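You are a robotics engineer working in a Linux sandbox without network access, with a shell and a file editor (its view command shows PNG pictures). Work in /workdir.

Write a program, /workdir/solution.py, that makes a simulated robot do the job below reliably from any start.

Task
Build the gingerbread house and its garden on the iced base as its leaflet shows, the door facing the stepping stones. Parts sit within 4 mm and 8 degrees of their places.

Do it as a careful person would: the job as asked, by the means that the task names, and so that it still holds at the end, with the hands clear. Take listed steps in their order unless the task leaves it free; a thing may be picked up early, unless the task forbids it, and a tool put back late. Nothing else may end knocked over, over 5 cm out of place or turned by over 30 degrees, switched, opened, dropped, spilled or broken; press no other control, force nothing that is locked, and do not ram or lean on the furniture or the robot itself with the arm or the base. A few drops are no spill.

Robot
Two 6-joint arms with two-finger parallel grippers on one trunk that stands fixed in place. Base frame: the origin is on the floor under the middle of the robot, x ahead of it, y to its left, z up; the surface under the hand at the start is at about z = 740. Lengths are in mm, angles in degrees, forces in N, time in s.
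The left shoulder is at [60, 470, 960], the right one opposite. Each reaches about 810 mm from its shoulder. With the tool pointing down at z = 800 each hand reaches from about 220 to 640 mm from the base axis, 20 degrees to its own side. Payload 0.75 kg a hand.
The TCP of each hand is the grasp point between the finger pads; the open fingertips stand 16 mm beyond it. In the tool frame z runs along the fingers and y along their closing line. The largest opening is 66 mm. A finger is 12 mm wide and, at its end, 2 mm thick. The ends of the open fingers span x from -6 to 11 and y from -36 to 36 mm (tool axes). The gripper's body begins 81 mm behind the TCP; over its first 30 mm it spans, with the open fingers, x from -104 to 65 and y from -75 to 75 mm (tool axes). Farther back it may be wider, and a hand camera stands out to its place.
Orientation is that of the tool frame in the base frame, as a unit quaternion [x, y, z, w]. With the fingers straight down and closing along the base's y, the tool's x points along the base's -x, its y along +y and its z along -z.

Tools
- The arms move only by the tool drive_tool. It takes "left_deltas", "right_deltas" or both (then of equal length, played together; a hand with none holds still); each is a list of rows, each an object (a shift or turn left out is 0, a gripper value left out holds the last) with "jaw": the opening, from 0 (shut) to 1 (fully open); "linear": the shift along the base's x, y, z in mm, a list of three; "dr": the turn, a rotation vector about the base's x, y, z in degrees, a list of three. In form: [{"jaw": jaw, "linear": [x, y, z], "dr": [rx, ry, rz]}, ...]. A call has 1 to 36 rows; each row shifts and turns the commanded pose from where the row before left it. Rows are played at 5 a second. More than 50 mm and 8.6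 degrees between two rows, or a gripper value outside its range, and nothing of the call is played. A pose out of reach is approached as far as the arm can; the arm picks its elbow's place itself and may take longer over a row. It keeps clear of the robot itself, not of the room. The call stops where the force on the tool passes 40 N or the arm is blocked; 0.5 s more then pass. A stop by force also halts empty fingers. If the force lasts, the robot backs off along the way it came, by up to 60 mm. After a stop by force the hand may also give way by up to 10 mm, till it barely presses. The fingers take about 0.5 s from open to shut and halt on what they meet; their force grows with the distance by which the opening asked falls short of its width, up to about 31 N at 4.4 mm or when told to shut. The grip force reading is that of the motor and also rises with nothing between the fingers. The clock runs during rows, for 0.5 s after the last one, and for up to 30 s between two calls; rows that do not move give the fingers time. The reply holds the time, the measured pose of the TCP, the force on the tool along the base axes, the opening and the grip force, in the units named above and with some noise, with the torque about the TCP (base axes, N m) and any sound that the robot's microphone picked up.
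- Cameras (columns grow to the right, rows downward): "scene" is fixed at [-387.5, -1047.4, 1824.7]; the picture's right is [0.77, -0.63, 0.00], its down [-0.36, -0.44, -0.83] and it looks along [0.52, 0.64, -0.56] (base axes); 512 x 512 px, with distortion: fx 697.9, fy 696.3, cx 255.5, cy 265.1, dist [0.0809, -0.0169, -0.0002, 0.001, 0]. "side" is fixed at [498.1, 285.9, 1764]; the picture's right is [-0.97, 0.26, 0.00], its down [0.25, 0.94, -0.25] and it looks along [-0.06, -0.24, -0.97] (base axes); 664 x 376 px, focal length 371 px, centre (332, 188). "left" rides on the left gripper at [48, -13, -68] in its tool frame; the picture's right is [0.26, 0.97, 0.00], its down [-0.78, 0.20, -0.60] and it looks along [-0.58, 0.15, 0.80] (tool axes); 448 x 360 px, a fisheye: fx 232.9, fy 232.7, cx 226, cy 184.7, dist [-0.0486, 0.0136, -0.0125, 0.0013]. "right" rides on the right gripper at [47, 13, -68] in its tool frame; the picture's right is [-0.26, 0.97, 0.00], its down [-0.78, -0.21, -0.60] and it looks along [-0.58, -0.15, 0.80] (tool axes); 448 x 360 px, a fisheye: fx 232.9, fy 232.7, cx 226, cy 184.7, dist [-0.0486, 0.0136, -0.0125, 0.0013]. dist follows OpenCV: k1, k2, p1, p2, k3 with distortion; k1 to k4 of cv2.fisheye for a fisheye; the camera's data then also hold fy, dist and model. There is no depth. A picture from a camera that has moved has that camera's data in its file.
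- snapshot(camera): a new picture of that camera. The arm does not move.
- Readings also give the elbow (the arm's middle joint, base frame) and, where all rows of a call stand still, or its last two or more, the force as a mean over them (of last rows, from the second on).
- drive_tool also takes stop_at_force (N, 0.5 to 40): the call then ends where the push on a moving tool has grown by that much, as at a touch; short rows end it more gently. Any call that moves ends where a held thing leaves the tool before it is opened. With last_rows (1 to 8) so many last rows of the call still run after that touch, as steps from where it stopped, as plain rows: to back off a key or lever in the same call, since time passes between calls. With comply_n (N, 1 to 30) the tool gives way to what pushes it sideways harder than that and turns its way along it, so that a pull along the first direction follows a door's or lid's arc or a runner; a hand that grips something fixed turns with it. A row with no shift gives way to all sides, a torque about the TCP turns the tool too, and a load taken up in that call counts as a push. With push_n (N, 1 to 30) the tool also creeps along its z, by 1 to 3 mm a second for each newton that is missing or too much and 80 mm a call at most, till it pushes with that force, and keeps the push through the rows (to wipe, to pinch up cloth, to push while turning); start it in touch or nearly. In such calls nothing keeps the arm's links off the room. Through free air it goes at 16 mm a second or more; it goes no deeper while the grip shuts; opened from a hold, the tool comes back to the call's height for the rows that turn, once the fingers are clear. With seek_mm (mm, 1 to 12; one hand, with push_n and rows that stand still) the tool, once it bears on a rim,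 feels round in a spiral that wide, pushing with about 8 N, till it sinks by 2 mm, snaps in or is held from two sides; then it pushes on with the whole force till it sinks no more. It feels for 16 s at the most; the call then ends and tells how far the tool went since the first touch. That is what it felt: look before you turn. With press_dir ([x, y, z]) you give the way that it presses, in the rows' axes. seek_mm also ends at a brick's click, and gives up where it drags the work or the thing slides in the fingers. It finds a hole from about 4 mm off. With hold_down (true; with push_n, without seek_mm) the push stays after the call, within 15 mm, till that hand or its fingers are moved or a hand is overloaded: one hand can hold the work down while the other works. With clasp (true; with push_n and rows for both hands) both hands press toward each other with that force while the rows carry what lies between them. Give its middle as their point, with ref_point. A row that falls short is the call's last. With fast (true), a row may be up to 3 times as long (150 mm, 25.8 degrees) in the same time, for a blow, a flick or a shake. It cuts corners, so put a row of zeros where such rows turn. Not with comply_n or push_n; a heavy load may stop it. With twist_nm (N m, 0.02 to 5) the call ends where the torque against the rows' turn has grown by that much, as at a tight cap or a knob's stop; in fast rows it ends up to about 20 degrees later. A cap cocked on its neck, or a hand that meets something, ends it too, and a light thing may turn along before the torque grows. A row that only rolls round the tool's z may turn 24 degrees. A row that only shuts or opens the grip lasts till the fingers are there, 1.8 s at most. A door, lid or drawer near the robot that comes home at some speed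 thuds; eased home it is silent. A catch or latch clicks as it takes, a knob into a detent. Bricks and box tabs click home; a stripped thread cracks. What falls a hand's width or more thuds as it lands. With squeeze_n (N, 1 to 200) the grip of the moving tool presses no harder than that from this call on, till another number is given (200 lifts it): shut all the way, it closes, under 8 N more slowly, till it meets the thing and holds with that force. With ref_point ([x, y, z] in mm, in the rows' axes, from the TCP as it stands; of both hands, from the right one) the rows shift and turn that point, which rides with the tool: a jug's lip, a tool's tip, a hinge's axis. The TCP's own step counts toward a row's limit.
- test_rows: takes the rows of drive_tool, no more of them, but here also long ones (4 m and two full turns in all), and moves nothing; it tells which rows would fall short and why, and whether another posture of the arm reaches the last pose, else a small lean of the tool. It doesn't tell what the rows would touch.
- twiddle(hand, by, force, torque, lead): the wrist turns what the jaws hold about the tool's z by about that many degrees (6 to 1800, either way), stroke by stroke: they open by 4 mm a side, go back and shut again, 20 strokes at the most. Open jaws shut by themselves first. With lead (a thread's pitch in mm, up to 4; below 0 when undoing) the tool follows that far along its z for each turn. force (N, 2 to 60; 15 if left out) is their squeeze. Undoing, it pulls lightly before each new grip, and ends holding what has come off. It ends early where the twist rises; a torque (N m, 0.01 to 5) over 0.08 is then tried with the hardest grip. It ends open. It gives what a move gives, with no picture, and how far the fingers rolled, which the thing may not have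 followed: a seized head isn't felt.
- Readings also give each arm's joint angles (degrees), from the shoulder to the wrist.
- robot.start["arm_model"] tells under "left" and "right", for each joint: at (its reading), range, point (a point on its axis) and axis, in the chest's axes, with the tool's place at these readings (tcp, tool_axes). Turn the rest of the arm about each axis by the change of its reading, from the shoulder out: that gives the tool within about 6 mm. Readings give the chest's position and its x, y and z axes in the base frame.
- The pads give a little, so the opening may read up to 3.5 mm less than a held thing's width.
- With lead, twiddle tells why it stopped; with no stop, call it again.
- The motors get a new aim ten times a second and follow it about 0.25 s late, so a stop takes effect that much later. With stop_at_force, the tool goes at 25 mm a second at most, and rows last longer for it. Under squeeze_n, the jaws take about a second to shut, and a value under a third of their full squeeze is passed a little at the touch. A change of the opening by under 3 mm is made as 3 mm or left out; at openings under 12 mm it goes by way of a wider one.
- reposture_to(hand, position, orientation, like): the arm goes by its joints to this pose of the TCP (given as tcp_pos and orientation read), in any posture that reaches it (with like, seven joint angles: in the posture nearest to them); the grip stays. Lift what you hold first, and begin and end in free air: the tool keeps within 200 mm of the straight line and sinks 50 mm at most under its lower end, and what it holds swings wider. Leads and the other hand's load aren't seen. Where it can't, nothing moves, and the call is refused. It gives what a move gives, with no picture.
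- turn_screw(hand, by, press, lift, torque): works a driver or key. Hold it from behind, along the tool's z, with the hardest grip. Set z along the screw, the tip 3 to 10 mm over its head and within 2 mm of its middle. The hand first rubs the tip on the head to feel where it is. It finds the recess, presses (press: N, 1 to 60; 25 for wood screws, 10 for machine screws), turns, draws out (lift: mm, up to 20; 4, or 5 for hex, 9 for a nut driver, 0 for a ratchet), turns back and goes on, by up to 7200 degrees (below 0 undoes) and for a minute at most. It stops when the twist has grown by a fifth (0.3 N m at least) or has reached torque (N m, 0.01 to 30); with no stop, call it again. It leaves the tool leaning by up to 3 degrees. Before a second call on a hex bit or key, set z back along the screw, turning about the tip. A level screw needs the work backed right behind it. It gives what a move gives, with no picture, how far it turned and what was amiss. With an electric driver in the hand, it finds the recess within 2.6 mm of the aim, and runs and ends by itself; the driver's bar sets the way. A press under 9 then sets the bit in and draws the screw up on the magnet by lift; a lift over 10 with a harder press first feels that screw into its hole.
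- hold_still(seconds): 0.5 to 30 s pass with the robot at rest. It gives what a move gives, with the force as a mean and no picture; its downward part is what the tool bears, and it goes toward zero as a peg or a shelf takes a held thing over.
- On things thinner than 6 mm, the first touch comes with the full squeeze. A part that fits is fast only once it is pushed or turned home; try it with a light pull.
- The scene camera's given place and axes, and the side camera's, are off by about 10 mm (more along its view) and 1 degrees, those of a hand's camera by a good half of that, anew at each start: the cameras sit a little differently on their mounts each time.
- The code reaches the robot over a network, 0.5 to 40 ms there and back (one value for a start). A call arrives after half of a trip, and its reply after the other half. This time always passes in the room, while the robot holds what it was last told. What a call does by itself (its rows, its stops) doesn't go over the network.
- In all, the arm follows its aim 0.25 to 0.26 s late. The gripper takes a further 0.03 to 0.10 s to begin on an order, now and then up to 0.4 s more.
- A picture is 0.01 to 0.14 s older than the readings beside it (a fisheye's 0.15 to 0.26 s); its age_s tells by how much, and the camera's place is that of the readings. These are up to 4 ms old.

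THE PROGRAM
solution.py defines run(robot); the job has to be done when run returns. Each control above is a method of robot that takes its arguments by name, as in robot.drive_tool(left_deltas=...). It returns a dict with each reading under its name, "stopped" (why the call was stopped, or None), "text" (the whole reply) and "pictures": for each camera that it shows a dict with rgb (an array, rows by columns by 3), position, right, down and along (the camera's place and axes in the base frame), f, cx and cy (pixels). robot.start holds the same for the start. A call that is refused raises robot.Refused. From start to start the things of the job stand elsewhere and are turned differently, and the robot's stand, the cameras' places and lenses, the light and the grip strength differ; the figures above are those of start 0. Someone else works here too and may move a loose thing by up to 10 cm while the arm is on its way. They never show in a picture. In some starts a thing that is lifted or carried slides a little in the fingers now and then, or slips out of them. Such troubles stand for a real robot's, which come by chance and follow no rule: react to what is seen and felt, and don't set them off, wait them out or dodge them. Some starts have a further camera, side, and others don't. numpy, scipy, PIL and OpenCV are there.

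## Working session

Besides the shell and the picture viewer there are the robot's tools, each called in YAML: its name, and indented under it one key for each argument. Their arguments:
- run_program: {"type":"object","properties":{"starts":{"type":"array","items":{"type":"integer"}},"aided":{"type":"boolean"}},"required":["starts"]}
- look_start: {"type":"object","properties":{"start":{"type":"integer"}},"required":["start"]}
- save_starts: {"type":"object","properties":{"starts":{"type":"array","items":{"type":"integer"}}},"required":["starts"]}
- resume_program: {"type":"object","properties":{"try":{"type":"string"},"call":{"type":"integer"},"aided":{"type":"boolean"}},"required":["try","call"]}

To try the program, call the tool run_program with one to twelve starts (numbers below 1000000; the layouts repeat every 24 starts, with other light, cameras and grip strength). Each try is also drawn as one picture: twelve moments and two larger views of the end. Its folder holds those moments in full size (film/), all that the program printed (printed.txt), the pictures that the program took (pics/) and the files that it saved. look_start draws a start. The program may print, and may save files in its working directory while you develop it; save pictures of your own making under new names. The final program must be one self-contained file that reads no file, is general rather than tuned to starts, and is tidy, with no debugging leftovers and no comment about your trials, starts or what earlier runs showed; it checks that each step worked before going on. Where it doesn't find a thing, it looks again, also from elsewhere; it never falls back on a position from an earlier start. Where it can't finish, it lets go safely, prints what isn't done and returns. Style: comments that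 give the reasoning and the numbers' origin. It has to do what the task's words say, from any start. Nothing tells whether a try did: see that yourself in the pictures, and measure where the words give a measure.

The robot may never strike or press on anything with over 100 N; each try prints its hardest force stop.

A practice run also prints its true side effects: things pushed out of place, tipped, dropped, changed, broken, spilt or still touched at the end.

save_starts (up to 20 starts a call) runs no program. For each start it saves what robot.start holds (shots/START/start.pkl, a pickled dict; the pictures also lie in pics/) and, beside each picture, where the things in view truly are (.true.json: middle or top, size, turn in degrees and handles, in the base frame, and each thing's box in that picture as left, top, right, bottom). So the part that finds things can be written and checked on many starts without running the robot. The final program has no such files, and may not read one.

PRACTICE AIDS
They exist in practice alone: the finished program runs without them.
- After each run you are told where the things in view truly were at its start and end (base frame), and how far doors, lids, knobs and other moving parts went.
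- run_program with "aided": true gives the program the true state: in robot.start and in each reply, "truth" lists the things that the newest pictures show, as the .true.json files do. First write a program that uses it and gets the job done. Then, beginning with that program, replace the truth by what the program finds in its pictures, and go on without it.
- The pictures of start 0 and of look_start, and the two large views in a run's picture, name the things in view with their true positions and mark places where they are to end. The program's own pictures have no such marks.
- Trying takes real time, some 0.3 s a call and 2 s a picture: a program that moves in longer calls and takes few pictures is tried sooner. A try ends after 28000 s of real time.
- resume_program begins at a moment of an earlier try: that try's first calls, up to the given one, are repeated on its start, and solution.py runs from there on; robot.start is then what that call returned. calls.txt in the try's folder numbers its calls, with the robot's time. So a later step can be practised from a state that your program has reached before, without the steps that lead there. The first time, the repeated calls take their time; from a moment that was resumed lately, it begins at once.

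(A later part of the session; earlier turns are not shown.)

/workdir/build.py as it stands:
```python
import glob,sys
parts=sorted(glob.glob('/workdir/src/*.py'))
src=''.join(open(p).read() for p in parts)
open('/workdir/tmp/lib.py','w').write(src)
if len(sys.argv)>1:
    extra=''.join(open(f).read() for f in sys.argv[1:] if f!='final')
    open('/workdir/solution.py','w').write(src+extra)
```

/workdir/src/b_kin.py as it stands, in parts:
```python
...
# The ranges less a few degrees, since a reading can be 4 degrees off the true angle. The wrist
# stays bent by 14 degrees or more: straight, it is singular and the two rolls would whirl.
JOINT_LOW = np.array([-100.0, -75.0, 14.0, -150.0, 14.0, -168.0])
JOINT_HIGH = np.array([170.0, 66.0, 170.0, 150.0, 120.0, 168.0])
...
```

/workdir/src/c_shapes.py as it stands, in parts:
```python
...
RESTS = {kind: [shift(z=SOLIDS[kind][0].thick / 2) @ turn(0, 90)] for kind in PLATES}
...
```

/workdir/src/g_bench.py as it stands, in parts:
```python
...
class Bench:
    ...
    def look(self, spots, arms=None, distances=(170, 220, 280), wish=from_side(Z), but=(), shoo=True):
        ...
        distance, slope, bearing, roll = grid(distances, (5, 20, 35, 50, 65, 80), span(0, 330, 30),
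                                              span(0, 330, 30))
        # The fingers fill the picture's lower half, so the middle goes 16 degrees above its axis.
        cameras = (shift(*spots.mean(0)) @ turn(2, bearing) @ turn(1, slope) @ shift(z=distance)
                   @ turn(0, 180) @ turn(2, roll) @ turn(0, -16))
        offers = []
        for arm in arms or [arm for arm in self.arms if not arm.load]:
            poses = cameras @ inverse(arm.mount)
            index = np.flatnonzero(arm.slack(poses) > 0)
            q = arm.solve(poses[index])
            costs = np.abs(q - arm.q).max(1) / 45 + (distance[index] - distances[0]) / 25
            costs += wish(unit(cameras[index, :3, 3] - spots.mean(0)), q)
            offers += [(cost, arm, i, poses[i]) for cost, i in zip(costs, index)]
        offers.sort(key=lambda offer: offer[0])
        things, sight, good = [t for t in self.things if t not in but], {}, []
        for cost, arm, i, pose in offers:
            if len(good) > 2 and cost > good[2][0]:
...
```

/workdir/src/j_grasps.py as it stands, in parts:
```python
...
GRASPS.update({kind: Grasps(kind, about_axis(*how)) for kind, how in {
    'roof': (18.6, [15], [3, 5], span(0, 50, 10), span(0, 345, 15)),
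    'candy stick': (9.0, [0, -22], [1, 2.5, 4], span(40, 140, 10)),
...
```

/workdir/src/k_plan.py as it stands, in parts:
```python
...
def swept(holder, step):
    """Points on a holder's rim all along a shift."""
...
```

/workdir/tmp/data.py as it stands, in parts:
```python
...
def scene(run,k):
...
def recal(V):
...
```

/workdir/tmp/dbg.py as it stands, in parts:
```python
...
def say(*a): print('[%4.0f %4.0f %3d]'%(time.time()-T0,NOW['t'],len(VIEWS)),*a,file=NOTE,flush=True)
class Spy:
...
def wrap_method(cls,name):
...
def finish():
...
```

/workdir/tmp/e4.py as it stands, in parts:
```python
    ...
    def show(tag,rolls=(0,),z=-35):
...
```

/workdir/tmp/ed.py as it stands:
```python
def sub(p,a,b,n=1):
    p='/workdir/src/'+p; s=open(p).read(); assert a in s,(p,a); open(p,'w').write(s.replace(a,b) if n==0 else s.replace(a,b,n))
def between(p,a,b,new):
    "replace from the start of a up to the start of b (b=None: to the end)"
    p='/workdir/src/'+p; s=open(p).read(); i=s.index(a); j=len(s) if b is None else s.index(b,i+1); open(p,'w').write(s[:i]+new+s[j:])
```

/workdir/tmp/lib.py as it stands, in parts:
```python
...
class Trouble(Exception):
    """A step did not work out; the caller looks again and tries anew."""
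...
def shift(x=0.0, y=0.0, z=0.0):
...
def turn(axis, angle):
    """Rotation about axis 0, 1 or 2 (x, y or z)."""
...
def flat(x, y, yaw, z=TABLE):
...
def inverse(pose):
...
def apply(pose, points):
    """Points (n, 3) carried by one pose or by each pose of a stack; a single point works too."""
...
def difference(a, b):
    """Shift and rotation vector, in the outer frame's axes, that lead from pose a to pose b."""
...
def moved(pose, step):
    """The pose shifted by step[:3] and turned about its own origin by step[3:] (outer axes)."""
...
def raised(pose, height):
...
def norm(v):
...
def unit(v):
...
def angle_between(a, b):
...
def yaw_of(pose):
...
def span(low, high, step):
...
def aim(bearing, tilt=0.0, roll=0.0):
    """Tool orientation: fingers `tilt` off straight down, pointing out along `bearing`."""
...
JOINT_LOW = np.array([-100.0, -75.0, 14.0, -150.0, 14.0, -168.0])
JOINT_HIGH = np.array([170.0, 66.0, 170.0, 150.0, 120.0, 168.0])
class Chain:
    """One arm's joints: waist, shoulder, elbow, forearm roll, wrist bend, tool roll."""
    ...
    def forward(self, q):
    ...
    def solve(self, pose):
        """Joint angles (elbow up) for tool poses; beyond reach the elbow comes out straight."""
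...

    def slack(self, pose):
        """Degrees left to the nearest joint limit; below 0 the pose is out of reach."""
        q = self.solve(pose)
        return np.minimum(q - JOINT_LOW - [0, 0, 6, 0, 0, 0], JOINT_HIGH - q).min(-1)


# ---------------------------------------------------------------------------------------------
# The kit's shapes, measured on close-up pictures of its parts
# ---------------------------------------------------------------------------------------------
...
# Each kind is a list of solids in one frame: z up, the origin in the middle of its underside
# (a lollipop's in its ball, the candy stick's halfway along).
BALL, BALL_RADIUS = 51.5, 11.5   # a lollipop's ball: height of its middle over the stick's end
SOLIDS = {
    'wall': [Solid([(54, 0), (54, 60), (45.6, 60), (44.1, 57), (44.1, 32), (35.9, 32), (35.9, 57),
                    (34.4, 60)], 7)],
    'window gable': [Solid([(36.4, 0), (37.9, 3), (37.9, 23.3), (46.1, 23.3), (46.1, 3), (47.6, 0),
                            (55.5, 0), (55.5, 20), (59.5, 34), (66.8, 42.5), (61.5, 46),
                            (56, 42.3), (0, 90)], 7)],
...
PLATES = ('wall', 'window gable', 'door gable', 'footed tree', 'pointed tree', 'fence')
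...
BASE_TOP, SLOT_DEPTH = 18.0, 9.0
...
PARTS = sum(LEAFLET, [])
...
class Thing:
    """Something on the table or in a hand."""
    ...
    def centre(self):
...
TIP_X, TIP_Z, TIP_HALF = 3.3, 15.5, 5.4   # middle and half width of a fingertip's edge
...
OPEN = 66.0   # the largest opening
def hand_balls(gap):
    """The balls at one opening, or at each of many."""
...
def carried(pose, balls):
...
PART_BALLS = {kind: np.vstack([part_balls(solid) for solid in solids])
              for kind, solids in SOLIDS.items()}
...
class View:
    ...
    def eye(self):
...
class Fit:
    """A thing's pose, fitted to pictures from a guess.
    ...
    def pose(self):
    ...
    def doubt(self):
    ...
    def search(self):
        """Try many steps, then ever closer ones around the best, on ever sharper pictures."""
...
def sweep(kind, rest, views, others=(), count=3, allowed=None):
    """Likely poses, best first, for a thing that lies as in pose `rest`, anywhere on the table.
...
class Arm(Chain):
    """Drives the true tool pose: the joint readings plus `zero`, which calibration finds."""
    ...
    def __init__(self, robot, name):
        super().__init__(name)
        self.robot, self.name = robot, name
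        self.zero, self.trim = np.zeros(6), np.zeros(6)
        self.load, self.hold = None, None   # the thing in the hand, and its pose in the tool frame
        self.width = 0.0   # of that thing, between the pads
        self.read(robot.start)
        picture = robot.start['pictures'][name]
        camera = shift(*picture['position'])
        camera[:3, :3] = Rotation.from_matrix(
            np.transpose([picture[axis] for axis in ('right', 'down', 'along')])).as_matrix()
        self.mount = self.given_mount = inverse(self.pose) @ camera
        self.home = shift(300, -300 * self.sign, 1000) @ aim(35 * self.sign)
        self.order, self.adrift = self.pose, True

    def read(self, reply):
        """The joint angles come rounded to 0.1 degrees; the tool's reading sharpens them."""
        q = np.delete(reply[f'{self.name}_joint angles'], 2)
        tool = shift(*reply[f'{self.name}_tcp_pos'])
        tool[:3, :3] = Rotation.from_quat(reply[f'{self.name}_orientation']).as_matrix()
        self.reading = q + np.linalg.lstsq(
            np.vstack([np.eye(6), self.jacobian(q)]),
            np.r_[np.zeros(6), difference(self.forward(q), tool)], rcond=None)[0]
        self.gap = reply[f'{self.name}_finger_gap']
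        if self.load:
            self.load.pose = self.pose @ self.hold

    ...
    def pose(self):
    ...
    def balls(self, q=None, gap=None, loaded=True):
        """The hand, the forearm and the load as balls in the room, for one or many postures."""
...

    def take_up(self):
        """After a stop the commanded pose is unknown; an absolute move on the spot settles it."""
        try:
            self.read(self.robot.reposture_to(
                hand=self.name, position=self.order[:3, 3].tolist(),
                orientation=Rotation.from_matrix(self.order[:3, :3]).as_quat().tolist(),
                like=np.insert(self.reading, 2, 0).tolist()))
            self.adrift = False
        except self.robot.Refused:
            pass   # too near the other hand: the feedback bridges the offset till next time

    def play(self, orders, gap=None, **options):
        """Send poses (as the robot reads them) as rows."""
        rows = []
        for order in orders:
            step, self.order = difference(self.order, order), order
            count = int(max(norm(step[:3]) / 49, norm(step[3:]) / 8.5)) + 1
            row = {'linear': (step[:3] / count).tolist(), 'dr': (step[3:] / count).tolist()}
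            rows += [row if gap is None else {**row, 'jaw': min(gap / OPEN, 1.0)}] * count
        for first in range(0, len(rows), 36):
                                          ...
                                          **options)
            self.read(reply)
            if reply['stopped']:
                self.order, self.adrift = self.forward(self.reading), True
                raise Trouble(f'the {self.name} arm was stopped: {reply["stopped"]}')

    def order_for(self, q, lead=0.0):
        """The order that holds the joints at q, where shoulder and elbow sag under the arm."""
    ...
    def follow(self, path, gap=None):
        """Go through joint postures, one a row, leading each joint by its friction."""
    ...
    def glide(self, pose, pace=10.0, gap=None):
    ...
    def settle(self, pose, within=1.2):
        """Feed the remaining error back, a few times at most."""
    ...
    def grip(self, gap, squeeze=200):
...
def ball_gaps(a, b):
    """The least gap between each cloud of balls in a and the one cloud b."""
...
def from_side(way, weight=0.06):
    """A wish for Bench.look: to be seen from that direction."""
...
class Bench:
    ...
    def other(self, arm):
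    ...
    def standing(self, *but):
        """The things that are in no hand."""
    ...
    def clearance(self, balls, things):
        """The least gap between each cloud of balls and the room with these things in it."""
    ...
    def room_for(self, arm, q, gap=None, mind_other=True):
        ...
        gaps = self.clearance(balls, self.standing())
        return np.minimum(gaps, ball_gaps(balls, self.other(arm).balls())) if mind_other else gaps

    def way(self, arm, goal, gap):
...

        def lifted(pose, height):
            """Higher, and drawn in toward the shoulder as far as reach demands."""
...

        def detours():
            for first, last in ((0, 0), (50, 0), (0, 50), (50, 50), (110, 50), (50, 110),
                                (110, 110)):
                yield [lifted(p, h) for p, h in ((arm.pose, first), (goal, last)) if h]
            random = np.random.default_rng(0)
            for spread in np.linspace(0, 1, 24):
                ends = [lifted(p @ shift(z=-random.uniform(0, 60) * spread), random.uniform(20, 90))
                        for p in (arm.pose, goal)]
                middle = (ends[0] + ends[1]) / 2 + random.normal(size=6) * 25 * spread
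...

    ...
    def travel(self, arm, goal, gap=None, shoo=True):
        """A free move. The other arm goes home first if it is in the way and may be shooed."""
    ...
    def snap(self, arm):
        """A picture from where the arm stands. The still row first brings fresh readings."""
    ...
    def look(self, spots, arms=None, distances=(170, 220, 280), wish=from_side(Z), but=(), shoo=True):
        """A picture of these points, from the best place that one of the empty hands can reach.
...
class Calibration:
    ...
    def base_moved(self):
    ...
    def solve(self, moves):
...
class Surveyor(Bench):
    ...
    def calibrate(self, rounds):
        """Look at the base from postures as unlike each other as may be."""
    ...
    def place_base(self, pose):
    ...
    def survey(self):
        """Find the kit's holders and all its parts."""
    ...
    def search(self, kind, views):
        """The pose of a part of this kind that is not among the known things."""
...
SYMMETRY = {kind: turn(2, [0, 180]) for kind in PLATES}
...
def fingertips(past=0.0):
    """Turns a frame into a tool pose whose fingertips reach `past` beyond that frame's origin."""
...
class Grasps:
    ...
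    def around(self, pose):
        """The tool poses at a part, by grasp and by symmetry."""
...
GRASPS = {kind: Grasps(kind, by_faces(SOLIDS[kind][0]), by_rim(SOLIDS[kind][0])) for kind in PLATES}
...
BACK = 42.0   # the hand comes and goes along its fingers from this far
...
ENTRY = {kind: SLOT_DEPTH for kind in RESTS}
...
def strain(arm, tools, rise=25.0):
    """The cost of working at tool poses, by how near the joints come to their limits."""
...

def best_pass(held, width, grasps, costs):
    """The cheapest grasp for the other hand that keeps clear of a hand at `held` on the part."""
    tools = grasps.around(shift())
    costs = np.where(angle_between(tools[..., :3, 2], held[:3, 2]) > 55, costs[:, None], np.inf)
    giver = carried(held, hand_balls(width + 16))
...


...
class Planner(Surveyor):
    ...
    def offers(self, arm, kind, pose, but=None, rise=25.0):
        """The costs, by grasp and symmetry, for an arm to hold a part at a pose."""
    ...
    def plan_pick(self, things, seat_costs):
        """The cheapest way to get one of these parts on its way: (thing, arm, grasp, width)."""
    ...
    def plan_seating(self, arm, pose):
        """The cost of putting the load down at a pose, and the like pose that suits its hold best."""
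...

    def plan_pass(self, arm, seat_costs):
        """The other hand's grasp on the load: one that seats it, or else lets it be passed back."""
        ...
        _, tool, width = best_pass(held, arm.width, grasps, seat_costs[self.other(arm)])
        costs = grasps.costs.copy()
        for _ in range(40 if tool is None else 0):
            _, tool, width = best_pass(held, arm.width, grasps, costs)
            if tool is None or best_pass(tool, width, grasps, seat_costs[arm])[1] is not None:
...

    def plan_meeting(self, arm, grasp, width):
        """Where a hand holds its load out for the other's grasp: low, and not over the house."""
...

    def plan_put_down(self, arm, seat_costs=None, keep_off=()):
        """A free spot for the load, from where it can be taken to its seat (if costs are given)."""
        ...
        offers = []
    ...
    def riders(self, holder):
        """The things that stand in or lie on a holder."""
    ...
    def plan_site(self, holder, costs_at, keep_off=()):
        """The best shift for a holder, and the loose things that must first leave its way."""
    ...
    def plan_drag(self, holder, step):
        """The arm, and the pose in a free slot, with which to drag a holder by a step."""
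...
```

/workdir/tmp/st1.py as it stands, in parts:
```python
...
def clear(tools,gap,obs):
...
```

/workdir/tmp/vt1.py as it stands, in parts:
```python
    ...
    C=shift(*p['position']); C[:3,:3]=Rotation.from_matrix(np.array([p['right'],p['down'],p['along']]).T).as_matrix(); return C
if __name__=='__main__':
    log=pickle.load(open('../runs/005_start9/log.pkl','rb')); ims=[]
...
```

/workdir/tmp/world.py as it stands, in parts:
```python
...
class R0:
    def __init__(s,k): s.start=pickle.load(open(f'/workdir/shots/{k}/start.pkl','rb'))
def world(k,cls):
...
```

```bash
cd /workdir; cat > src/l_handle.py <<'E'


# ---------------------------------------------------------------------------------------------
# Handling
# ---------------------------------------------------------------------------------------------

def across(tool, rise=0.7, weight=0.12):
    """A wish for Bench.look: to see what a hand holds from where its own camera cannot."""
    sides = unit(np.outer([1, -1], tool[:3, 1]) + rise * Z)
    return lambda ways, _: weight * angle_between(ways[:, None], sides).min(1)


def misfit(thing, pose):
    """How far a part is from a pose: mm at its middle, and degrees. A round part may spin."""
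    angle = norm(difference(thing.pose, pose)[3:])
    if SOLIDS[thing.kind][0].thick is None:
        angle = angle_between(thing.pose[:3, 2], pose[:3, 2])
    return norm(thing.centre - apply(pose, thing.middle)), angle


class Handler(Planner):
    """Single actions. Each checks its outcome and raises Trouble if that is not as meant."""

    def opening(self, tool, width, things):
        """The widest handy opening that keeps the fingers off the neighbours."""
        gaps = np.minimum(width + np.array([26, 20, 15, 11, 7]), OPEN)
        room = self.clearance(carried(tool, hand_balls(gaps)), things)
        return gaps[np.argmax(room >= min(room[-1] - 0.5, 5))]

    def close_on(self, arm, thing, grasp, width):
        """Go in along the fingers from BACK and shut them. The pads give by up to 3.5 mm."""
        tool, gap = thing.pose @ grasp, arm.gap
        arm.glide(tool @ shift(z=-BACK + 4))
        arm.settle(tool @ shift(z=-BACK + 4))
        arm.glide(tool @ shift(z=-5), 8)
        arm.settle(tool @ shift(z=-5))
        arm.glide(tool, 3)
        arm.settle(tool, 1.0)
        arm.grip(0)
        if not max(width - 6, 1.5) < arm.gap < width + 2.5:
            arm.grip(gap)
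            arm.glide(tool @ shift(z=-BACK))
            raise Trouble(f'the {thing.kind} was missed')
        arm.load, arm.hold, arm.width = thing, inverse(grasp), width

    def let_go(self, arm, gap=None):
        """Take the tension out of the arm, open, and back off along the fingers."""
        gap = gap or self.opening(arm.pose, arm.width, self.standing())
        arm.follow(arm.q[None])
        arm.load = None
        arm.grip(gap)
        arm.glide(arm.pose @ shift(z=-BACK - 8), 7)

    def pick(self, thing, arm, grasp, width, trust=False):
        tool = thing.pose @ grasp
        self.travel(arm, tool @ shift(z=-BACK), self.opening(tool, width, self.standing(thing)))
        fit = self.fit(thing.kind, thing.pose, [self.snap(arm)], [thing], 0.5)
        if fit.match > 0.4 and misfit(thing, fit.pose)[0] < 5:
            thing.pose = fit.pose
        elif fit.count > 15 and not trust:
            raise Trouble(f'the {thing.kind} is no longer where it was')
        self.close_on(arm, thing, grasp, width)
        arm.glide(raised(arm.pose, 24), 6)

    def gauge(self, arm, views):
        """Measure how the load sits in the hand. It can slide and turn between the pads."""
        kind = arm.load.kind
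        spread = np.array([2, 0.8, 2, 5, 5, 5] if kind == 'lollipop' else [2.5, 0.8, 2.5, 1, 4, 1])
        for loose in (1, 3):
            fit = Fit(kind, arm.load.pose, views, spread * [loose, 1, loose, 1, loose, 1],
                      self.standing(), arm.pose @ shift(TIP_X, 0, 8))
            if fit.match > 0.4:
                arm.hold, arm.load.pose = inverse(arm.pose) @ fit.pose, fit.pose
                return True
        return False

    def hand_over(self, giver, seat_costs):
        taker, thing = self.other(giver), giver.load
        self.travel(giver, self.plan_meeting(giver, *self.plan_pass(giver, seat_costs)))
        view = self.look(thing.centre, [taker], wish=across(giver.pose, 0), but=[thing], shoo=False)
        self.gauge(giver, [view, self.snap(giver)])
        grasp, width = self.plan_pass(giver, seat_costs, taker_only=True)
        self.travel(taker, thing.pose @ grasp @ shift(z=-BACK - 15), width + 16, shoo=False)
        self.close_on(taker, thing, grasp, width)
        self.let_go(giver, giver.width + 16)
        taker.check_load()

    def put_down(self, arm, pose):
        tool = pose @ inverse(arm.hold)
        self.travel(arm, raised(tool, 25))
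        self.gauge(arm, [self.snap(arm)])
        arm.glide(raised(pose @ inverse(arm.hold), 4), 6)
        arm.settle(raised(pose @ inverse(arm.hold), 4))
        arm.glide(raised(pose @ inverse(arm.hold), -1.5), 3)
        arm.load.pose = pose
        thing = arm.load
        self.let_go(arm)
        thing.pose = pose

    def sight_base(self, views):
        """Follow the base if it has moved; then take each view's own error out by it."""
        loads = [arm.load for arm in self.arms if arm.load]
        fit = self.fit('base', self.base.pose, views, [self.base])
        if fit.match < 0.4 and fit.count > 30:
            raise Trouble('the base is no longer where it was')
        if fit.count > 30:
            self.place_base(flat(*fit.pose[:2, 3], yaw_of(fit.pose), self.base.pose[2, 3]))
        for view in views:
            fit = Fit('base', self.base.pose, [view], [0.7, 0.7, 0.7, 0.15, 0.15, 0.15],
                      self.standing(self.base) + loads)
            view.pose = self.base.pose @ inverse(fit.pose) @ view.pose

    def lower(self, arm, pose):
        """Lower the load into its seat, in stages. Where it catches, lift it and aim anew.

        The arm lands within about 0.6 mm of its aim, which is as much as the slots' play.
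        """
        load, tool, entry = arm.load, pose @ inverse(arm.hold), ENTRY[arm.load.kind]
        offset, level, catches = np.zeros(6), entry + 4, 0
        while catches < 5:
            stray = 0.45 * np.sqrt(catches) * turn(2, 137.5 * catches)[:3, 0]
            arm.glide(raised(moved(tool, offset + np.r_[stray, 0, 0, 0]), level), 3)
            height = load.pose[2, 3] - pose[2, 3]
            if height < 1.5 or (level < 0 and height < 3):
                return True
            caught = height > level + 2.8 and level < entry
            if caught or height > SLOT_DEPTH:
                error = difference(load.pose, raised(moved(pose, stray), level))
                offset += 0.5 * error * [1, 1, not caught, 1, 1, 1]
            if caught:
                catches += 1
                arm.glide(raised(moved(tool, offset), height + 4), 4)
                level = height - 5
            else:
                level = max(level - 9, -2)
        return False

    def seat(self, arm, seat):
        """Build the load in at its seat on the base."""
        thing, helper = arm.load, self.other(arm)
        seat = inverse(self.base.pose) @ self.plan_seating(arm, self.base.pose @ seat)[1]
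        entry = ENTRY[thing.kind]

        def tool(height):
            return raised(self.base.pose @ seat @ inverse(arm.hold), height)

        # First from above all that is built, in case the base was moved meanwhile.
        top = max(each.centre[2] + 50 for each in [self.base, *self.riders(self.base)])
        self.travel(arm, arm.lifted(tool(0), max(top - (self.base.pose @ seat)[2, 3], entry + 25)))
        self.sight_base([self.snap(arm)])
        self.travel(arm, tool(entry + 14))
        arm.claim = arm.solve(np.array([tool(0), tool(0) @ shift(z=-BACK)]))
        target = apply(self.base.pose @ seat, PART_BALLS[thing.kind][:, :3]) + entry * Z
        view = self.look(target, [helper], wish=across(tool(0)), but=[thing], shoo=False)
        for _ in range(5):
            views = [view or self.snap(helper), self.snap(arm)]
            self.sight_base(views)
            self.gauge(arm, views)
            view = None
            if self.lower(arm, self.base.pose @ seat):
                views = [self.snap(helper), self.snap(arm)]
                self.sight_base(views)
                self.gauge(arm, views)
                off, angle = misfit(thing, self.base.pose @ seat)
                if off < 2.5 and angle < 5:
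                    break
            arm.glide(raised(arm.pose, entry + 14 - (arm.pose - tool(0))[2, 3]), 5)
        else:
            raise Trouble(f'the {thing.kind} does not go in')
        self.let_go(arm)
        arm.claim = None
        thing.seat, thing.pose = seat, self.base.pose @ seat
        return [self.snap(helper), self.snap(arm)]

    def drag(self, holder, step):
        """Wedge the shut fingertips into a free slot and draw the holder along with them."""
        arm, tool = self.plan_drag(holder, step)
        self.travel(arm, tool @ shift(z=-BACK), 0)
        fit = self.fit(holder.kind, holder.pose, [self.snap(arm)], [holder], 0.5)
        if fit.match < 0.3:
            raise Trouble(f'the {holder.kind} is no longer where it was')
        tool = fit.pose @ inverse(holder.pose) @ tool
        arm.glide(raised(tool, 9))
        arm.settle(raised(tool, 9), 0.9)
        arm.glide(raised(tool, -12), 4)   # the tips wedge some 5 mm deep, under about 5 N
        start, lead = arm.pose, np.zeros(3)
        if start[2, 3] < tool[2, 3] - 1:
            for share in [*np.linspace(0, 1, int(norm(step) / 20) + 2)[1:], 1, 1]:
                goal = moved(tool, share * step)
                arm.play([arm.order_for(arm.solve(raised(moved(goal, lead), -12)))])
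                # The soft arm trails by some 25 mm; the order leads it by as much.
                lead = np.clip(lead + 0.5 * (goal - arm.pose)[:3, 3] * [1, 1, 0], -40, 40)
        self.shift_holder(holder, moved(holder.pose, (arm.pose - start)[:3, 3] * [1, 1, 0]))
        arm.follow(arm.q[None])
        arm.glide(raised(arm.pose, 30), 6)

    def shift_holder(self, holder, pose):
        for thing in self.riders(holder):
            thing.pose = pose @ inverse(holder.pose) @ thing.pose
        holder.pose = pose
E
cat > src/m_build.py <<'E'


# ---------------------------------------------------------------------------------------------
# The job
# ---------------------------------------------------------------------------------------------

class Builder(Handler):
    def prepare(self):
        for arm in sorted(self.arms, key=lambda arm: -abs(arm.pose[1, 3])):
            self.travel(arm, arm.home, shoo=False)
        self.calibrate(4)
        self.survey()
        self.rack_place = Thing('rack', self.rack.pose)

    def inspect(self, thing):
        """A close look at a loose part, to bring its pose up to date."""
        wish = across(thing.pose, 1.0) if thing.kind in PLATES else from_side(Z)
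        view = self.look(apply(thing.pose, PART_BALLS[thing.kind][:, :3]), wish=wish, but=[thing])
        fit = self.fit(thing.kind, thing.pose, [view], [thing])
        if fit.match > 0.45:
            thing.pose = fit.pose
            return
        self.things.remove(thing)
        thing.pose = self.search(thing.kind, [view])
        self.things.append(thing)

    def take(self, things, seat_costs):
        plan = self.plan_pick(things, seat_costs)
        if plan:
            self.inspect(plan[0])
            plan = self.plan_pick(plan[:1], seat_costs)
        if not plan:
            raise Trouble(f'no {things[0].kind} is in reach')
        self.pick(*plan, trust=True)
        return plan[1]

    def arrange(self):
        """The arms are too short for the kit as it is laid out: draw rack and base nearer."""
        for holder, costs in ((self.rack, self.rack_costs), (self.base, self.base_costs)):
            keep_off = [self.rack_place]
            for _ in range(8):
                step, hits = self.plan_site(holder, costs(), keep_off * (holder is self.base))
                if not norm(step):
                    break
                if hits:
                    lane = [Thing(holder.kind, moved(holder.pose, share * step))
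                            for share in (0.5, 1, 1.15)]
                    arm = self.take(hits[:1], {arm: 0 * GRASPS[hits[0].kind].costs for arm in self.arms})
                    self.put_down(arm, self.plan_put_down(arm, None, keep_off + lane))
                    continue
                self.drag(holder, step)
                self.find_holder(holder)

    def find_holder(self, holder):
        if holder is self.base:
            self.calibration.base_moved()
            self.calibrate(3)
        else:
            views = [self.look(apply(holder.pose, [x, 0, 30]), distances=(220, 260, 300))
                     for x in (-60, 60)]
            self.shift_holder(holder, self.fit(holder.kind, holder.pose, views, [holder], 2).pose)

    def build_in(self, kind, seat):
        for _ in range(6):
            seat_costs = self.seat_costs(kind, seat)
            arm = next((arm for arm in self.arms if arm.load), None)
            arm = arm or self.take(self.loose(kind), seat_costs)
            if np.isfinite(self.plan_seating(arm, self.base.pose @ seat)[0]):
                return self.seat(arm, seat)
            if kind in PLATES:
                self.hand_over(arm, seat_costs)
            else:
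                self.put_down(arm, self.plan_put_down(arm, seat_costs, [self.rack_place]))
        raise Trouble('too many')
E
cd tmp; cat > p.py <<'E'
from ed import *
between('g_bench.py',"        def lifted(pose, height):","        def detours","")
sub('g_bench.py',"yield [lifted(p, h) for p, h in ((arm.pose, first), (goal, last)) if h]","yield [arm.solve(arm.lifted(pose, height))\n                       for pose, height in ((arm.pose, first), (goal, last)) if height]")
sub('g_bench.py',"""ends = [lifted(p @ shift(z=-random.uniform(0, 60) * spread), random.uniform(20, 90))
                        for p in (arm.pose, goal)]""","""ends = [arm.solve(arm.lifted(pose @ shift(z=-random.uniform(0, 60) * spread),
                                             random.uniform(20, 90))) for pose in (arm.pose, goal)]""")
sub('b_kin.py',"    def slack(self",'''    def lifted(self, pose, height):
        """A pose that much higher, and drawn in toward the shoulder as far as reach demands."""
        inward = unit((self.shoulder - pose[:3, 3]) * [1, 1, 0])
        tries = np.array([moved(pose, height * Z + d * inward) for d in (0, 15, 30, 60, 100)])
        q = self.solve(tries[np.argmax(self.slack(tries) > 0)])
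        return self.forward(np.clip(q, JOINT_LOW, JOINT_HIGH))

    def slack(self''')
sub('g_bench.py',"ball_gaps(balls, self.other(arm).balls()))","ball_gaps(balls, self.other(arm).reserved()))")
sub('f_arm.py',"    def take_up(self):",'''    def reserved(self):
        """The balls where the arm is, and where it has said that it is about to go."""
        postures = self.q if self.claim is None else np.vstack([self.q, self.claim])
        return self.balls(postures).reshape(-1, 4)

    def check_load(self):
        if self.load and self.gap < max(self.width - 6, 1.5):
            self.load = None
            raise Trouble(f'the {self.name} hand has lost its load')

    def take_up(self):''')
sub('f_arm.py',"        self.read(robot.start)","        self.claim = None   # postures that the other arm has to keep out of\n        self.read(robot.start)")
sub('f_arm.py',"""            self.read(reply)
            if reply['stopped']:
                self.order, self.adrift = self.forward(self.reading), True
""","""            self.read(reply)
            if reply['stopped']:
                self.order, self.adrift = self.forward(self.reading), True
            self.check_load()
            if reply['stopped']:
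""")
between('k_plan.py',"    def plan_pass(","        costs = grasps.costs.copy()",'''    def plan_pass(self, arm, seat_costs, taker_only=False):
        """The other hand's grasp on the load: one that seats it, or else lets it be passed back."""
        grasps, held, taker = GRASPS[arm.load.kind], inverse(arm.hold), self.other(arm)
        able = True
        if taker_only:   # the load stays where it is
            tools = grasps.around(arm.load.pose)
            able = np.minimum(taker.slack(tools), taker.slack(tools @ shift(z=-BACK - 15))) > 0
        _, tool, width = best_pass(held, arm.width, grasps, seat_costs[taker], able)
''')
sub('k_plan.py',"_, tool, width = best_pass(held, arm.width, grasps, costs)","_, tool, width = best_pass(held, arm.width, grasps, costs, able)")
sub('k_plan.py',"def best_pass(held, width, grasps, costs):","def best_pass(held, width, grasps, costs, able=True):")
sub('k_plan.py',"costs = np.where(angle_between(tools[..., :3, 2], held[:3, 2]) > 55, costs[:, None], np.inf)","able = able & (angle_between(tools[..., :3, 2], held[:3, 2]) > 55)\n    costs = np.where(able, costs[:, None], np.inf)")
E
python3 p.py; cat > e16.py <<'E'


import base64
def trace(cls,name,show=lambda s,a,r:''):
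    @wrap_method(cls,name)
    def _(f,s,*a,**k):
        try: r=f(s,*a,**k)
        except Trouble as e: say(name,'TROUBLE',e); raise
        t=show(s,a,r)
        if t is not None: say(name,t)
        return r
def tinfo(t): return '%s %s'%(t.kind,t.centre.round())
trace(Handler,'pick',lambda s,a,r:'%s %s tilt %.0f gap %.1f slack %.0f'%(tinfo(a[0]),a[1].name,angle_between(a[1].pose[:3,2],-Z),a[1].gap,a[1].slack(a[1].pose)))
trace(Handler,'hand_over',lambda s,a,r:'%s'%s.other(a[0]).pose[:3,3].round()); trace(Handler,'put_down',lambda s,a,r:a[1][:3,3].round()); trace(Handler,'drag',lambda s,a,r:'%s %s'%(tinfo(a[0]),a[1]))
trace(Builder,'find_holder',lambda s,a,r:'%s %.0f'%(tinfo(a[0]),yaw_of(a[0].pose)))
LASTFIT=[]
@wrap_method(Fit,'__init__')
def _(f,s,*a,**k): f(s,*a,**k); LASTFIT.append(s); del LASTFIT[:-6]
def finfo(f): return 'm%.2f n%d step %s'%(f.match,f.count,f.step.round(1))
trace(Handler,'gauge',lambda s,a,r:finfo(LASTFIT[-1])+' doubt %s'%LASTFIT[-1].doubt.round(1))
trace(Handler,'sight_base',lambda s,a,r:' | '.join('m%.2f n%d %s'%(f.match,f.count,f.step[:3].round(1)) for f in LASTFIT[-1-len(a[0]):]))
trace(Builder,'inspect',lambda s,a,r:tinfo(a[0])+finfo(LASTFIT[-1]))
@wrap_method(Handler,'close_on')
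def _(f,s,arm,thing,grasp,width):
    say('pregrasp',finfo(LASTFIT[-1])); f(s,arm,thing,grasp,width); say('closed',arm.gap,difference(np.eye(4),inverse(thing.pose@grasp)@arm.pose).round(1))
LOW=[]
@wrap_method(Handler,'lower')
def _(f,s,arm,pose):
    LOW.append(pose); say('lower',arm.load.kind,arm.name,'tilt %.0f slack %.0f'%(angle_between(arm.pose[:3,2],-Z),arm.slack(arm.pose)))
    try: return f(s,arm,pose)
    finally: LOW.clear()
@wrap_method(Arm,'glide')
def _(f,s,goal,*a,**k):
    f(s,goal,*a,**k)
    if LOW: say('    aim',(inverse(LOW[0])@goal@s.hold)[:3,3].round(1),'at',difference(np.eye(4),inverse(LOW[0])@s.load.pose).round(1))
@wrap_method(Surveyor,'confirm')
def _(f,s,fit):
    r=f(s,fit); say('confirm',fit.thing.kind,fit.thing.centre,round(fit.match,2),r and round(r.match,2)); return r
def save_state(b):
    rb=b.robot; b.robot=None
    for a in b.arms: a.robot=None
    pickle.dump(b,open('state_%d.pkl'%NOW['calls'],'wb')); b.robot=rb; say('STATE',NOW['calls'])
    for a in b.arms: a.robot=rb
def run(robot):
    b=Builder(Spy(robot))
    try:
        b.prepare(); say('surveyed',[tinfo(t) for t in b.things]); b.arrange()
        for kind,seat in PARTS:
            say('=====',kind); v=b.build_in(kind,seat)
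            t=[t for t in b.things if t.seat is not None and norm(t.seat[:3,3]-seat[:3,3])<1][0]
            b.sight_base(v); f=b.fit(kind,t.pose,v,[t]); say('SEATED',finfo(f))
    except Exception: say(traceback.format_exc()); b.snap(b.arms[0])
    finish()
E
cd ..; python3 build.py tmp/dbg.py tmp/e16.py; cd tmp; cat > fake2.py <<'E'
# kinematic stand-in with perfect perception: checks that planning and paths work
import pickle,sys,numpy as np,os,time,traceback
from world import *
import lib as S
class R:
    class Refused(Exception): pass
    def __init__(s,k):
        s.start=pickle.load(open(f'/workdir/shots/{k}/start.pkl','rb')); s.r=dict(s.start); s.T={n:S.Arm(s,n).pose for n in('left','right')}; s.rows=0
    def out(s,n):
        T=s.T[n]; s.r.update({n+'_tcp_pos':T[:3,3],n+'_orientation':S.Rotation.from_matrix(T[:3,:3]).as_quat(),n+'_joint angles':np.insert(S.Chain(n).solve(T),2,0),'stopped':None}); return dict(s.r)
    def reposture_to(s,hand,**k): return s.out(hand)
    def drive_tool(s,**k):
        for n in s.T:
            if n+'_deltas' in k:
                for row in k[n+'_deltas']:
                    s.T[n]=S.moved(s.T[n],np.r_[row['linear'],row['dr']]); s.rows+=1
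                    if 'jaw' in row: s.r[n+'_finger_gap']=row['jaw']*66 or s.width
                s.rows+=2.5
                return s.out(n)
    def snapshot(s,camera): return {'pictures':s.start['pictures']}
class F:
    def __init__(s,kind,guess,views,*a,**k): s.pose=guess; s.match=1; s.count=100; s.thing=Thing(kind,guess); s.views=views
S.Fit=F; S.Arm.order_for=lambda s,q,lead=0: s.forward(q); S.Builder.calibrate=lambda s,n:None
import world as W; W.R0=R
def wrapm(name,g):
    f=getattr(S.Builder,name); setattr(S.Builder,name,lambda s,*a,**k:(g(s,*a),f(s,*a,**k))[1])
wrapm('close_on',lambda s,arm,t,g,w:setattr(s.robot,'width',w-1))
wrapm('pick',lambda s,t,arm,*a:print(t.kind[:4]+':'+arm.name[0].upper(),end='',flush=True))
wrapm('hand_over',lambda s,*a:print('~',end='')); wrapm('put_down',lambda s,*a:print('_',end=' ')); wrapm('drag',lambda s,h,st:(setattr(s.robot,'width',0),print(h.kind,st[:2],end=' ')))
wrapm('seat',lambda s,arm,seat:print('>%s%.0f'%(arm.name[0].upper(),s.plan_seating(arm,s.base.pose@seat)[0]),end=' '))
if __name__=='__main__':
  for k in map(int,sys.argv[1:]):
    t0=time.time(); b=world(k,S.Builder); b.rack_place=Thing('rack',b.rack.pose); print(k,end=' ')
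    try:
        for arm in sorted(b.arms,key=lambda a:-abs(a.pose[1,3])): b.travel(arm,arm.home,shoo=False)
        b.arrange()
        for kind,seat in PARTS: b.build_in(kind,seat)
    except Trouble as e: print('TROUBLE',e,[(f.name,f.lineno) for f in traceback.extract_tb(e.__traceback__)][1:],end=' ')
    print('| %.0f s sim, %.0f cpu'%(b.robot.rows*.2,time.time()-t0))
E
timeout 550 python3 fake2.py 0 2 4 > o1 2>&1 & timeout 550 python3 fake2.py 1 3 5 > o2 2>&1; wait; cat o1 o2
```

```text
0 base [-160.    0.] base [-80. -20.] wall:L>L1 wall:L>L1 wind:L>L1 door:L>L0 roof:R>R1 roof:R_ roof:R_ roof:R_ roof:R_ roof:R_ roof:R_ TROUBLE too many [('build_in', 2007)] | 484 s sim, 9 cpu
2 stem:L_ base [-140.  -20.] base [-100.   20.] wall:L>L2 wall:L>L0 TROUBLE no window gable is in reach [('build_in', 2000), ('take', 1966)] | 174 s sim, 7 cpu
4 loll:L_ base [-180.    0.] base [-100.  -20.] wall:L>L2 wall:L>L1 TROUBLE no window gable is in reach [('build_in', 2000), ('take', 1966)] | 180 s sim, 7 cpu
1 loll:L_ stem:R_ base [-200.    0.] wall:L>L1 wall:L>L1 wind:L>L1 door:L>L1 roof:R>R2 TROUBLE no roof is in reach [('build_in', 2000), ('take', 1966)] | 370 s sim, 9 cpu
3 base [-100.  -40.] wall:L>L2 wall:L>L1 wind:L>L2 door:L>L1 roof:R>R1 TROUBLE no roof is in reach [('build_in', 2000), ('take', 1966)] | 291 s sim, 7 cpu
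5 loll:L_ loll:LTROUBLE no free spot for the lollipop [('arrange', 1982), ('plan_put_down', 1641)] | 56 s sim, 5 cpu
```

```bash
cd /workdir/tmp; cat > p.py <<'E'
from ed import *
between('k_plan.py',"        rims = swept(holder, 0 * Z)","        hits = [self.in","""        near, right, _ = swept(holder, 0 * Z)[0].min(0)
        # It stays clear of the robot's platform, of the table's end and of the work on the left.
        steps = steps[(x >= min(205 - near, 0)) & (y >= min(-330 - right, 0))
                      & (y <= max(self.left_end - 110 - holder.centre[1], 0))]
""")
E
python3 p.py; cd ..; python3 build.py; cd tmp; timeout 550 python3 fake2.py 0 2 4 > o1 2>&1 & timeout 550 python3 fake2.py 1 3 5 > o2 2>&1; wait; cat o1 o2
cat > pl2.py <<'E'
from world import *
b=world(0,Planner)
built=[Thing('base',shift())]
for (kind,seat),(rows,tools,costs) in zip(PARTS,b.seatings):
    t=angle_between(tools[:,:3,2],-Z); print(kind,len(rows),costs.min().round(1),t.min().round(),t.max().round(),np.percentile(costs,[10,50]).round(1))
E
python3 pl2.py
```

```text
0 base [-160.    0.] wall:L>L2 TROUBLE no place to look from [('build_in', 2001), ('<lambda>', 26), ('seat', 1886), ('look', 1110)] | 57 s sim, 4 cpu
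2 stem:L_ base [-140.  -20.] wall:L>L2 wall:L>L1 wind:L>L1 door:L>L1 roof:R>R2 roof:R>R0 cand:R>R1 foot:L>L1 foot:L>L1 poin:L>L2 poin:L>L2 stem:L>L1 loll:R>R3 TROUBLE no lollipop is in reach [('build_in', 1999), ('take', 1965)] | 728 s sim, 14 cpu
4 loll:L_ base [-180.    0.] wall:L>L2 wall:L>L1 wind:L>L0 door:L>L1 roof:R>R2 roof:R>R1 cand:R>R2 foot:L>L1 foot:L>L1 poin:L>L2 poin:L>L2 stem:R_ stem:L>L1 loll:L>L6 loll:R>R6 cap:R>R5 fenc:L~>R2 fenc:L>L2 fenc:L>L1 | 1055 s sim, 18 cpu
1 loll:L_ stem:R_ base [-200.    0.] wall:L>L1 wall:L>L1 wind:L>L1 door:L>L1 roof:R>R2 TROUBLE no roof is in reach [('build_in', 1999), ('take', 1965)] | 370 s sim, 8 cpu
3 base [-100.  -40.] wall:L>L2 wall:L>L1 wind:L>L2 door:L>L1 roof:R>R1 TROUBLE no roof is in reach [('build_in', 1999), ('take', 1965)] | 291 s sim, 6 cpu
5 loll:L_ loll:LTROUBLE no free spot for the lollipop [('arrange', 1981), ('plan_put_down', 1641)] | 56 s sim, 5 cpu
wall 220 0.0 0.0 50.0 [0.4 1.7]
wall 220 0.0 0.0 50.0 [0.4 1.7]
window gable 144 0.0 0.0 50.0 [0.3 1.4]
door gable 144 0.0 0.0 50.0 [0.3 1.4]
roof 220 0.3 0.0 56.0 [0.3 0.3]
roof 220 0.3 0.0 56.0 [0.3 0.3]
candy stick 220 1.9 0.0 50.0 [2.5 3.5]
footed tree 220 0.1 0.0 50.0 [0.5 1.3]
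footed tree 220 0.1 0.0 50.0 [0.6 1.3]
pointed tree 23 3.0 10.0 30.0 [3.  3.7]
pointed tree 20 3.0 10.0 30.0 [3.  3.7]
stem 220 0.7 0.0 50.0 [0.9 2.1]
lollipop 220 0.0 0.0 50.0 [0.1 1.3]
lollipop 220 0.0 0.0 50.0 [0.1 1.3]
cap 220 0.1 0.0 50.0 [0.4 1.1]
fence 65 1.3 0.0 50.0 [2.5 3.1]
fence 97 1.3 0.0 50.0 [1.9 3.4]
fence 190 0.7 0.0 50.0 [1.5 2.9]
```

```bash
cd /workdir/tmp; cat > pl2.py <<'E'
from world import *
for k in range(24):
    b=world(k,Planner); out=''
    for t in b.things:
        if t.kind in RESTS and t.kind not in PLATES:
            c=[b.offers(a,t.kind,t.pose,t).min() for a in b.arms]
            if min(c)>4: out+=' | %s %s d=%.0f %.1f'%(t.kind,t.centre[:2].round(),min(norm((t.centre-a.shoulder)[:2]) for a in b.arms),min(c))
    print(k,out)
E
python3 pl2.py
```

```text
0  | lollipop [ 394. -201.] d=429 inf | roof [ 700. -283.] d=667 4.3
1  | roof [ 768. -276.] d=734 inf
2  | lollipop [ 747. -249.] d=721 9.1 | lollipop [632. -54.] d=708 inf
3  | roof [ 731. -183.] d=730 inf
4  | lollipop [ 680. -104.] d=720 9.3 | stem [ 696. -298.] d=659 4.2
5  | roof [ 675. -192.] d=675 4.8
6  | roof [ 722. -279.] d=689 5.3
7  | roof [ 708. -266.] d=679 4.9
8 
9 
10  | roof [ 758. -384.] d=703 6.5
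11  | roof [ 743. -273.] d=711 7.3
12  | roof [ 706. -201.] d=700 6.4
13 
14  | roof [ 683. -274.] d=653 4.0
15  | roof [ 758. -368.] d=705 6.9
16  | roof [ 770. -415.] d=712 8.0
17  | lollipop [674. -70.] d=733 inf
18  | lollipop [ 666. -254.] d=643 4.3
19  | roof [ 764. -339.] d=716 7.7
20 
21  | roof [ 711. -262.] d=683 5.1
22  | roof [ 749. -218.] d=734 inf
23 
```

```bash
cd /workdir/tmp; cat > pl2.py <<'E'
from world import *
for k,kind,x in ((1,'roof',768),(17,'lollipop',674),(2,'lollipop',632)):
    b=world(k,Planner); t=[t for t in b.things if t.kind==kind and abs(t.centre[0]-x)<3][0]; g=GRASPS[kind]; T=g.around(t.pose).reshape(-1,4,4); W=np.repeat(g.widths,len(SYMMETRY[kind]))
    for a in b.arms:
        s=strain(a,T); ok=np.flatnonzero(np.isfinite(s)); print(k,a.name,len(ok),t.pose[:3,3])
        B=carried(T[ok],hand_balls(W[ok]+7))
        if not len(ok): continue
        gap=b.clearance(B,b.standing(t))
        for i in np.argsort(-gap)[:5]:
            low=B[i,:,2]-B[i,:,3]; print('  tilt %.0f gap %.1f'%(angle_between(T[ok[i],:3,2],-Z),gap[i]),a.solve(T[ok[i]]).round(),(low[:104].min()-740).round(),(low[104:]-740).round())
E
python3 pl2.py
```

```text
1 left 0 [ 768.  -276.   739.5]
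1 right 0 [ 768.  -276.   739.5]
17 left 0 [692.91 -63.49 751.5 ]
17 right 0 [692.91 -63.49 751.5 ]
2 left 0 [651.95 -55.4  751.5 ]
2 right 0 [651.95 -55.4  751.5 ]
```

```bash
cd /workdir/tmp; cat > p.py <<'E'
from ed import *
sub('b_kin.py',"stays bent by 14 degrees or more","stays bent by 7 degrees or more")
sub('b_kin.py',"-150.0, 14.0, -168.0","-150.0, 7.0, -168.0")
sub('g_bench.py',"index = np.flatnonzero(arm.slack(poses) > 0)","index = np.flatnonzero(arm.slack(poses) > 5)")
between('j_grasps.py',"    'roof': (18.6",None,"""    'roof': (18.6, [15], [3, 5], [0, 10, 20, *span(30, 54, 4)], span(0, 345, 15)),
    'candy stick': (9.0, [0, -22], [1, 2.5, 4], span(40, 140, 10)),
    'lollipop': (23.0, [0], [5], span(0, 110, 5), [0], span(0, 345, 15)),
    'stem': (17.0, [18, 22], [3, 6], span(0, 130, 5)),
    'cap': (28.0, [5], [1, 2, 3], [*span(0, 50, 5), *span(130, 180, 10)])}.items()})
""")
E
python3 p.py; cd ..; python3 build.py; cd tmp; cat > pl2.py <<'E'
from world import *
b=world(0,Planner); b.things=[]
V,T,G=scene('021',17); print([(k,(inverse(G)@p)[:3,3].round()) for k,p,_,_ in V[-1].d['things'] if k=='lollipop'])
V,T,G=scene('020',2); recal(V); print([(inverse(G)@p)[:3,3].round() for p in sweep('lollipop',flat(0,0,0)@RESTS['lollipop'][0],V[-10:],[],2)])
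for kind in ('roof','lollipop','stem'):
    for d in range(700,790,10):
        print(kind,d,np.array([b.offers(b.arms[1],kind,flat(60+d*.9,-470+d*.436,yaw)@RESTS[kind][0]).min() for yaw in range(0,360,47)]).round(1))
E
python3 pl2.py
```

```text
[('lollipop', array([362., -20., 751.])), ('lollipop', array([680., -89., 750.]))]
[array([628., -74., 752.]), array([ 727., -244.,  752.])]
roof 700 [5.8 5.7 5.7 5.8 5.9 6.  6.  5.9]
roof 710 [6.5 6.6 6.6 6.5 6.7 6.7 6.7 6.7]
roof 720 [7.6 7.6 7.7 7.6 8.  8.  8.  8. ]
roof 730 [inf inf inf inf inf inf inf inf]
roof 740 [inf inf inf inf inf inf inf inf]
roof 750 [inf inf inf inf inf inf inf inf]
roof 760 [inf inf inf inf inf inf inf inf]
roof 770 [inf inf inf inf inf inf inf inf]
roof 780 [inf inf inf inf inf inf inf inf]
lollipop 700 [6.2 8.2 7.9 7.4 8.4 6.6 6.4 6.3]
lollipop 710 [7.  9.  inf inf 9.4 7.2 7.5 7.2]
lollipop 720 [ inf 10.2  inf  inf 10.7  8.7  8.6  8.2]
lollipop 730 [inf inf inf inf inf inf inf inf]
lollipop 740 [inf inf inf inf inf inf inf inf]
lollipop 750 [inf inf inf inf inf inf inf inf]
lollipop 760 [inf inf inf inf inf inf inf inf]
lollipop 770 [inf inf inf inf inf inf inf inf]
lollipop 780 [inf inf inf inf inf inf inf inf]
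stem 700 [5.6 5.4 5.5 5.4 5.5 5.5 5.5 5.5]
stem 710 [6.4 6.3 6.4 6.3 6.5 6.5 6.5 6.4]
stem 720 [7.3 7.2 7.2 7.2 7.5 7.7 7.7 7.4]
stem 730 [9.2 9.2 9.1 9.2 9.1 9.3 9.3 9.1]
stem 740 [inf inf inf inf inf inf inf inf]
stem 750 [inf inf inf inf inf inf inf inf]
stem 760 [inf inf inf inf inf inf inf inf]
stem 770 [inf inf inf inf inf inf inf inf]
stem 780 [inf inf inf inf inf inf inf inf]
```

```bash
cd /workdir/tmp; cat > pl2.py <<'E'
from world import *
b=world(0,Planner); b.things=[]; a=b.arms[1]
for d in (735,750):
  for t in range(35,62,5):
    T=shift(60+d,-470,755)@aim(0,t)@fingertips(5); B=carried(T,hand_balls(26)); 
    print(d,t,a.solve(T).round(),a.solve(T@shift(z=-42)).round(),a.solve(raised(T,25)).round(),(B[:104,2]-B[:104,3]-740).min().round(),(B[104:,2]-B[104:,3]-740).min().round())
print(pickle.load(open('/workdir/shots/0/start.pkl','rb'))['arm_model']['right'])
E
python3 pl2.py
```

```text
735 35 [ 0. 82. 11.  0. 52.  0.] [ 0. 67. 35.  0. 43.  0.] [ 0. 79. 11.  0. 54.  0.] 8.0 43.0
735 40 [ 0. 78. 21.  0. 41.  0.] [ 0. 62. 48.  0. 31.  0.] [ 0. 75. 23.  0. 42.  0.] 8.0 35.0
735 45 [ 0. 71. 37.  0. 27.  0.] [ 0. 59. 56.  0. 20.  0.] [ 0. 68. 38.  0. 29.  0.] 8.0 27.0
735 50 [ 0. 69. 45.  0. 16.  0.] [ 0. 57. 63.  0. 10.  0.] [ 0. 66. 46.  0. 18.  0.] 8.0 19.0
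735 55 [ 0. 68. 51.  0.  7.  0.] [ 0. 57. 68.  0.  0.  0.] [ 0. 64. 52.  0.  9.  0.] 8.0 11.0
735 60 [  0.  67.  55. 180.   2. 180.] [  0.  57.  72. 180.   9. 180.] [  0.  64.  56. 180.   0. 180.] 8.0 2.0
750 35 [ 0. 82. 11.  0. 52.  0.] [ 0. 78. 11.  0. 55.  0.] [ 0. 79. 11.  0. 54.  0.] 8.0 43.0
750 40 [ 0. 83. 11.  0. 46.  0.] [ 0. 67. 37.  0. 36.  0.] [ 0. 80. 11.  0. 48.  0.] 8.0 35.0
750 45 [ 0. 84. 11.  0. 40.  0.] [ 0. 63. 48.  0. 24.  0.] [ 0. 78. 19.  0. 38.  0.] 8.0 27.0
750 50 [ 0. 74. 33.  0. 22.  0.] [ 0. 61. 56.  0. 13.  0.] [ 0. 71. 35.  0. 24.  0.] 8.0 19.0
750 55 [ 0. 72. 41.  0. 12.  0.] [ 0. 60. 62.  0.  4.  0.] [ 0. 69. 43.  0. 13.  0.] 8.0 11.0
750 60 [ 0. 71. 46.  0.  3.  0.] [  0.  60.  66. 180.   6. 180.] [ 0. 68. 48.  0.  4.  0.] 8.0 2.0
{'at': [51.51, 14.25, 0.0, 83.87, 0.03, 82.75, 51.27], 'range': [[-175.0, 175.0], [-104.0, 70.0], [0.0, 0.0], [2.0, 178.0], [-175.0, 175.0], [-105.0, 126.0], [-175.0, 175.0]], 'point': [[60.0, -470.0, -48.0], [60.0, -470.0, 0.0], [60.0, -470.0, 0.0], [141.9, -367.0, 276.1], [265.1, -212.1, 247.9], [326.7, -134.6, 233.8], [325.7, -135.8, 129.0]], 'axis': [[0.0, 0.0, 1.0], [-0.7827, 0.6224, 0.0], [0.0, 0.0, 0.0], [-0.7827, 0.6224, 0.0], [0.6161, 0.7749, -0.1412], [-0.7827, 0.6224, 0.0005], [-0.0098, -0.0116, -0.9999]], 'slides': [False, False, False, False, False, False, False], 'tcp': [324.8, -136.9, 34.0], 'tool_axes': [[-1.0, -0.0033, 0.0091], [-0.0034, 0.9999, -0.0116], [-0.009, -0.0116, -0.9999]]}
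```

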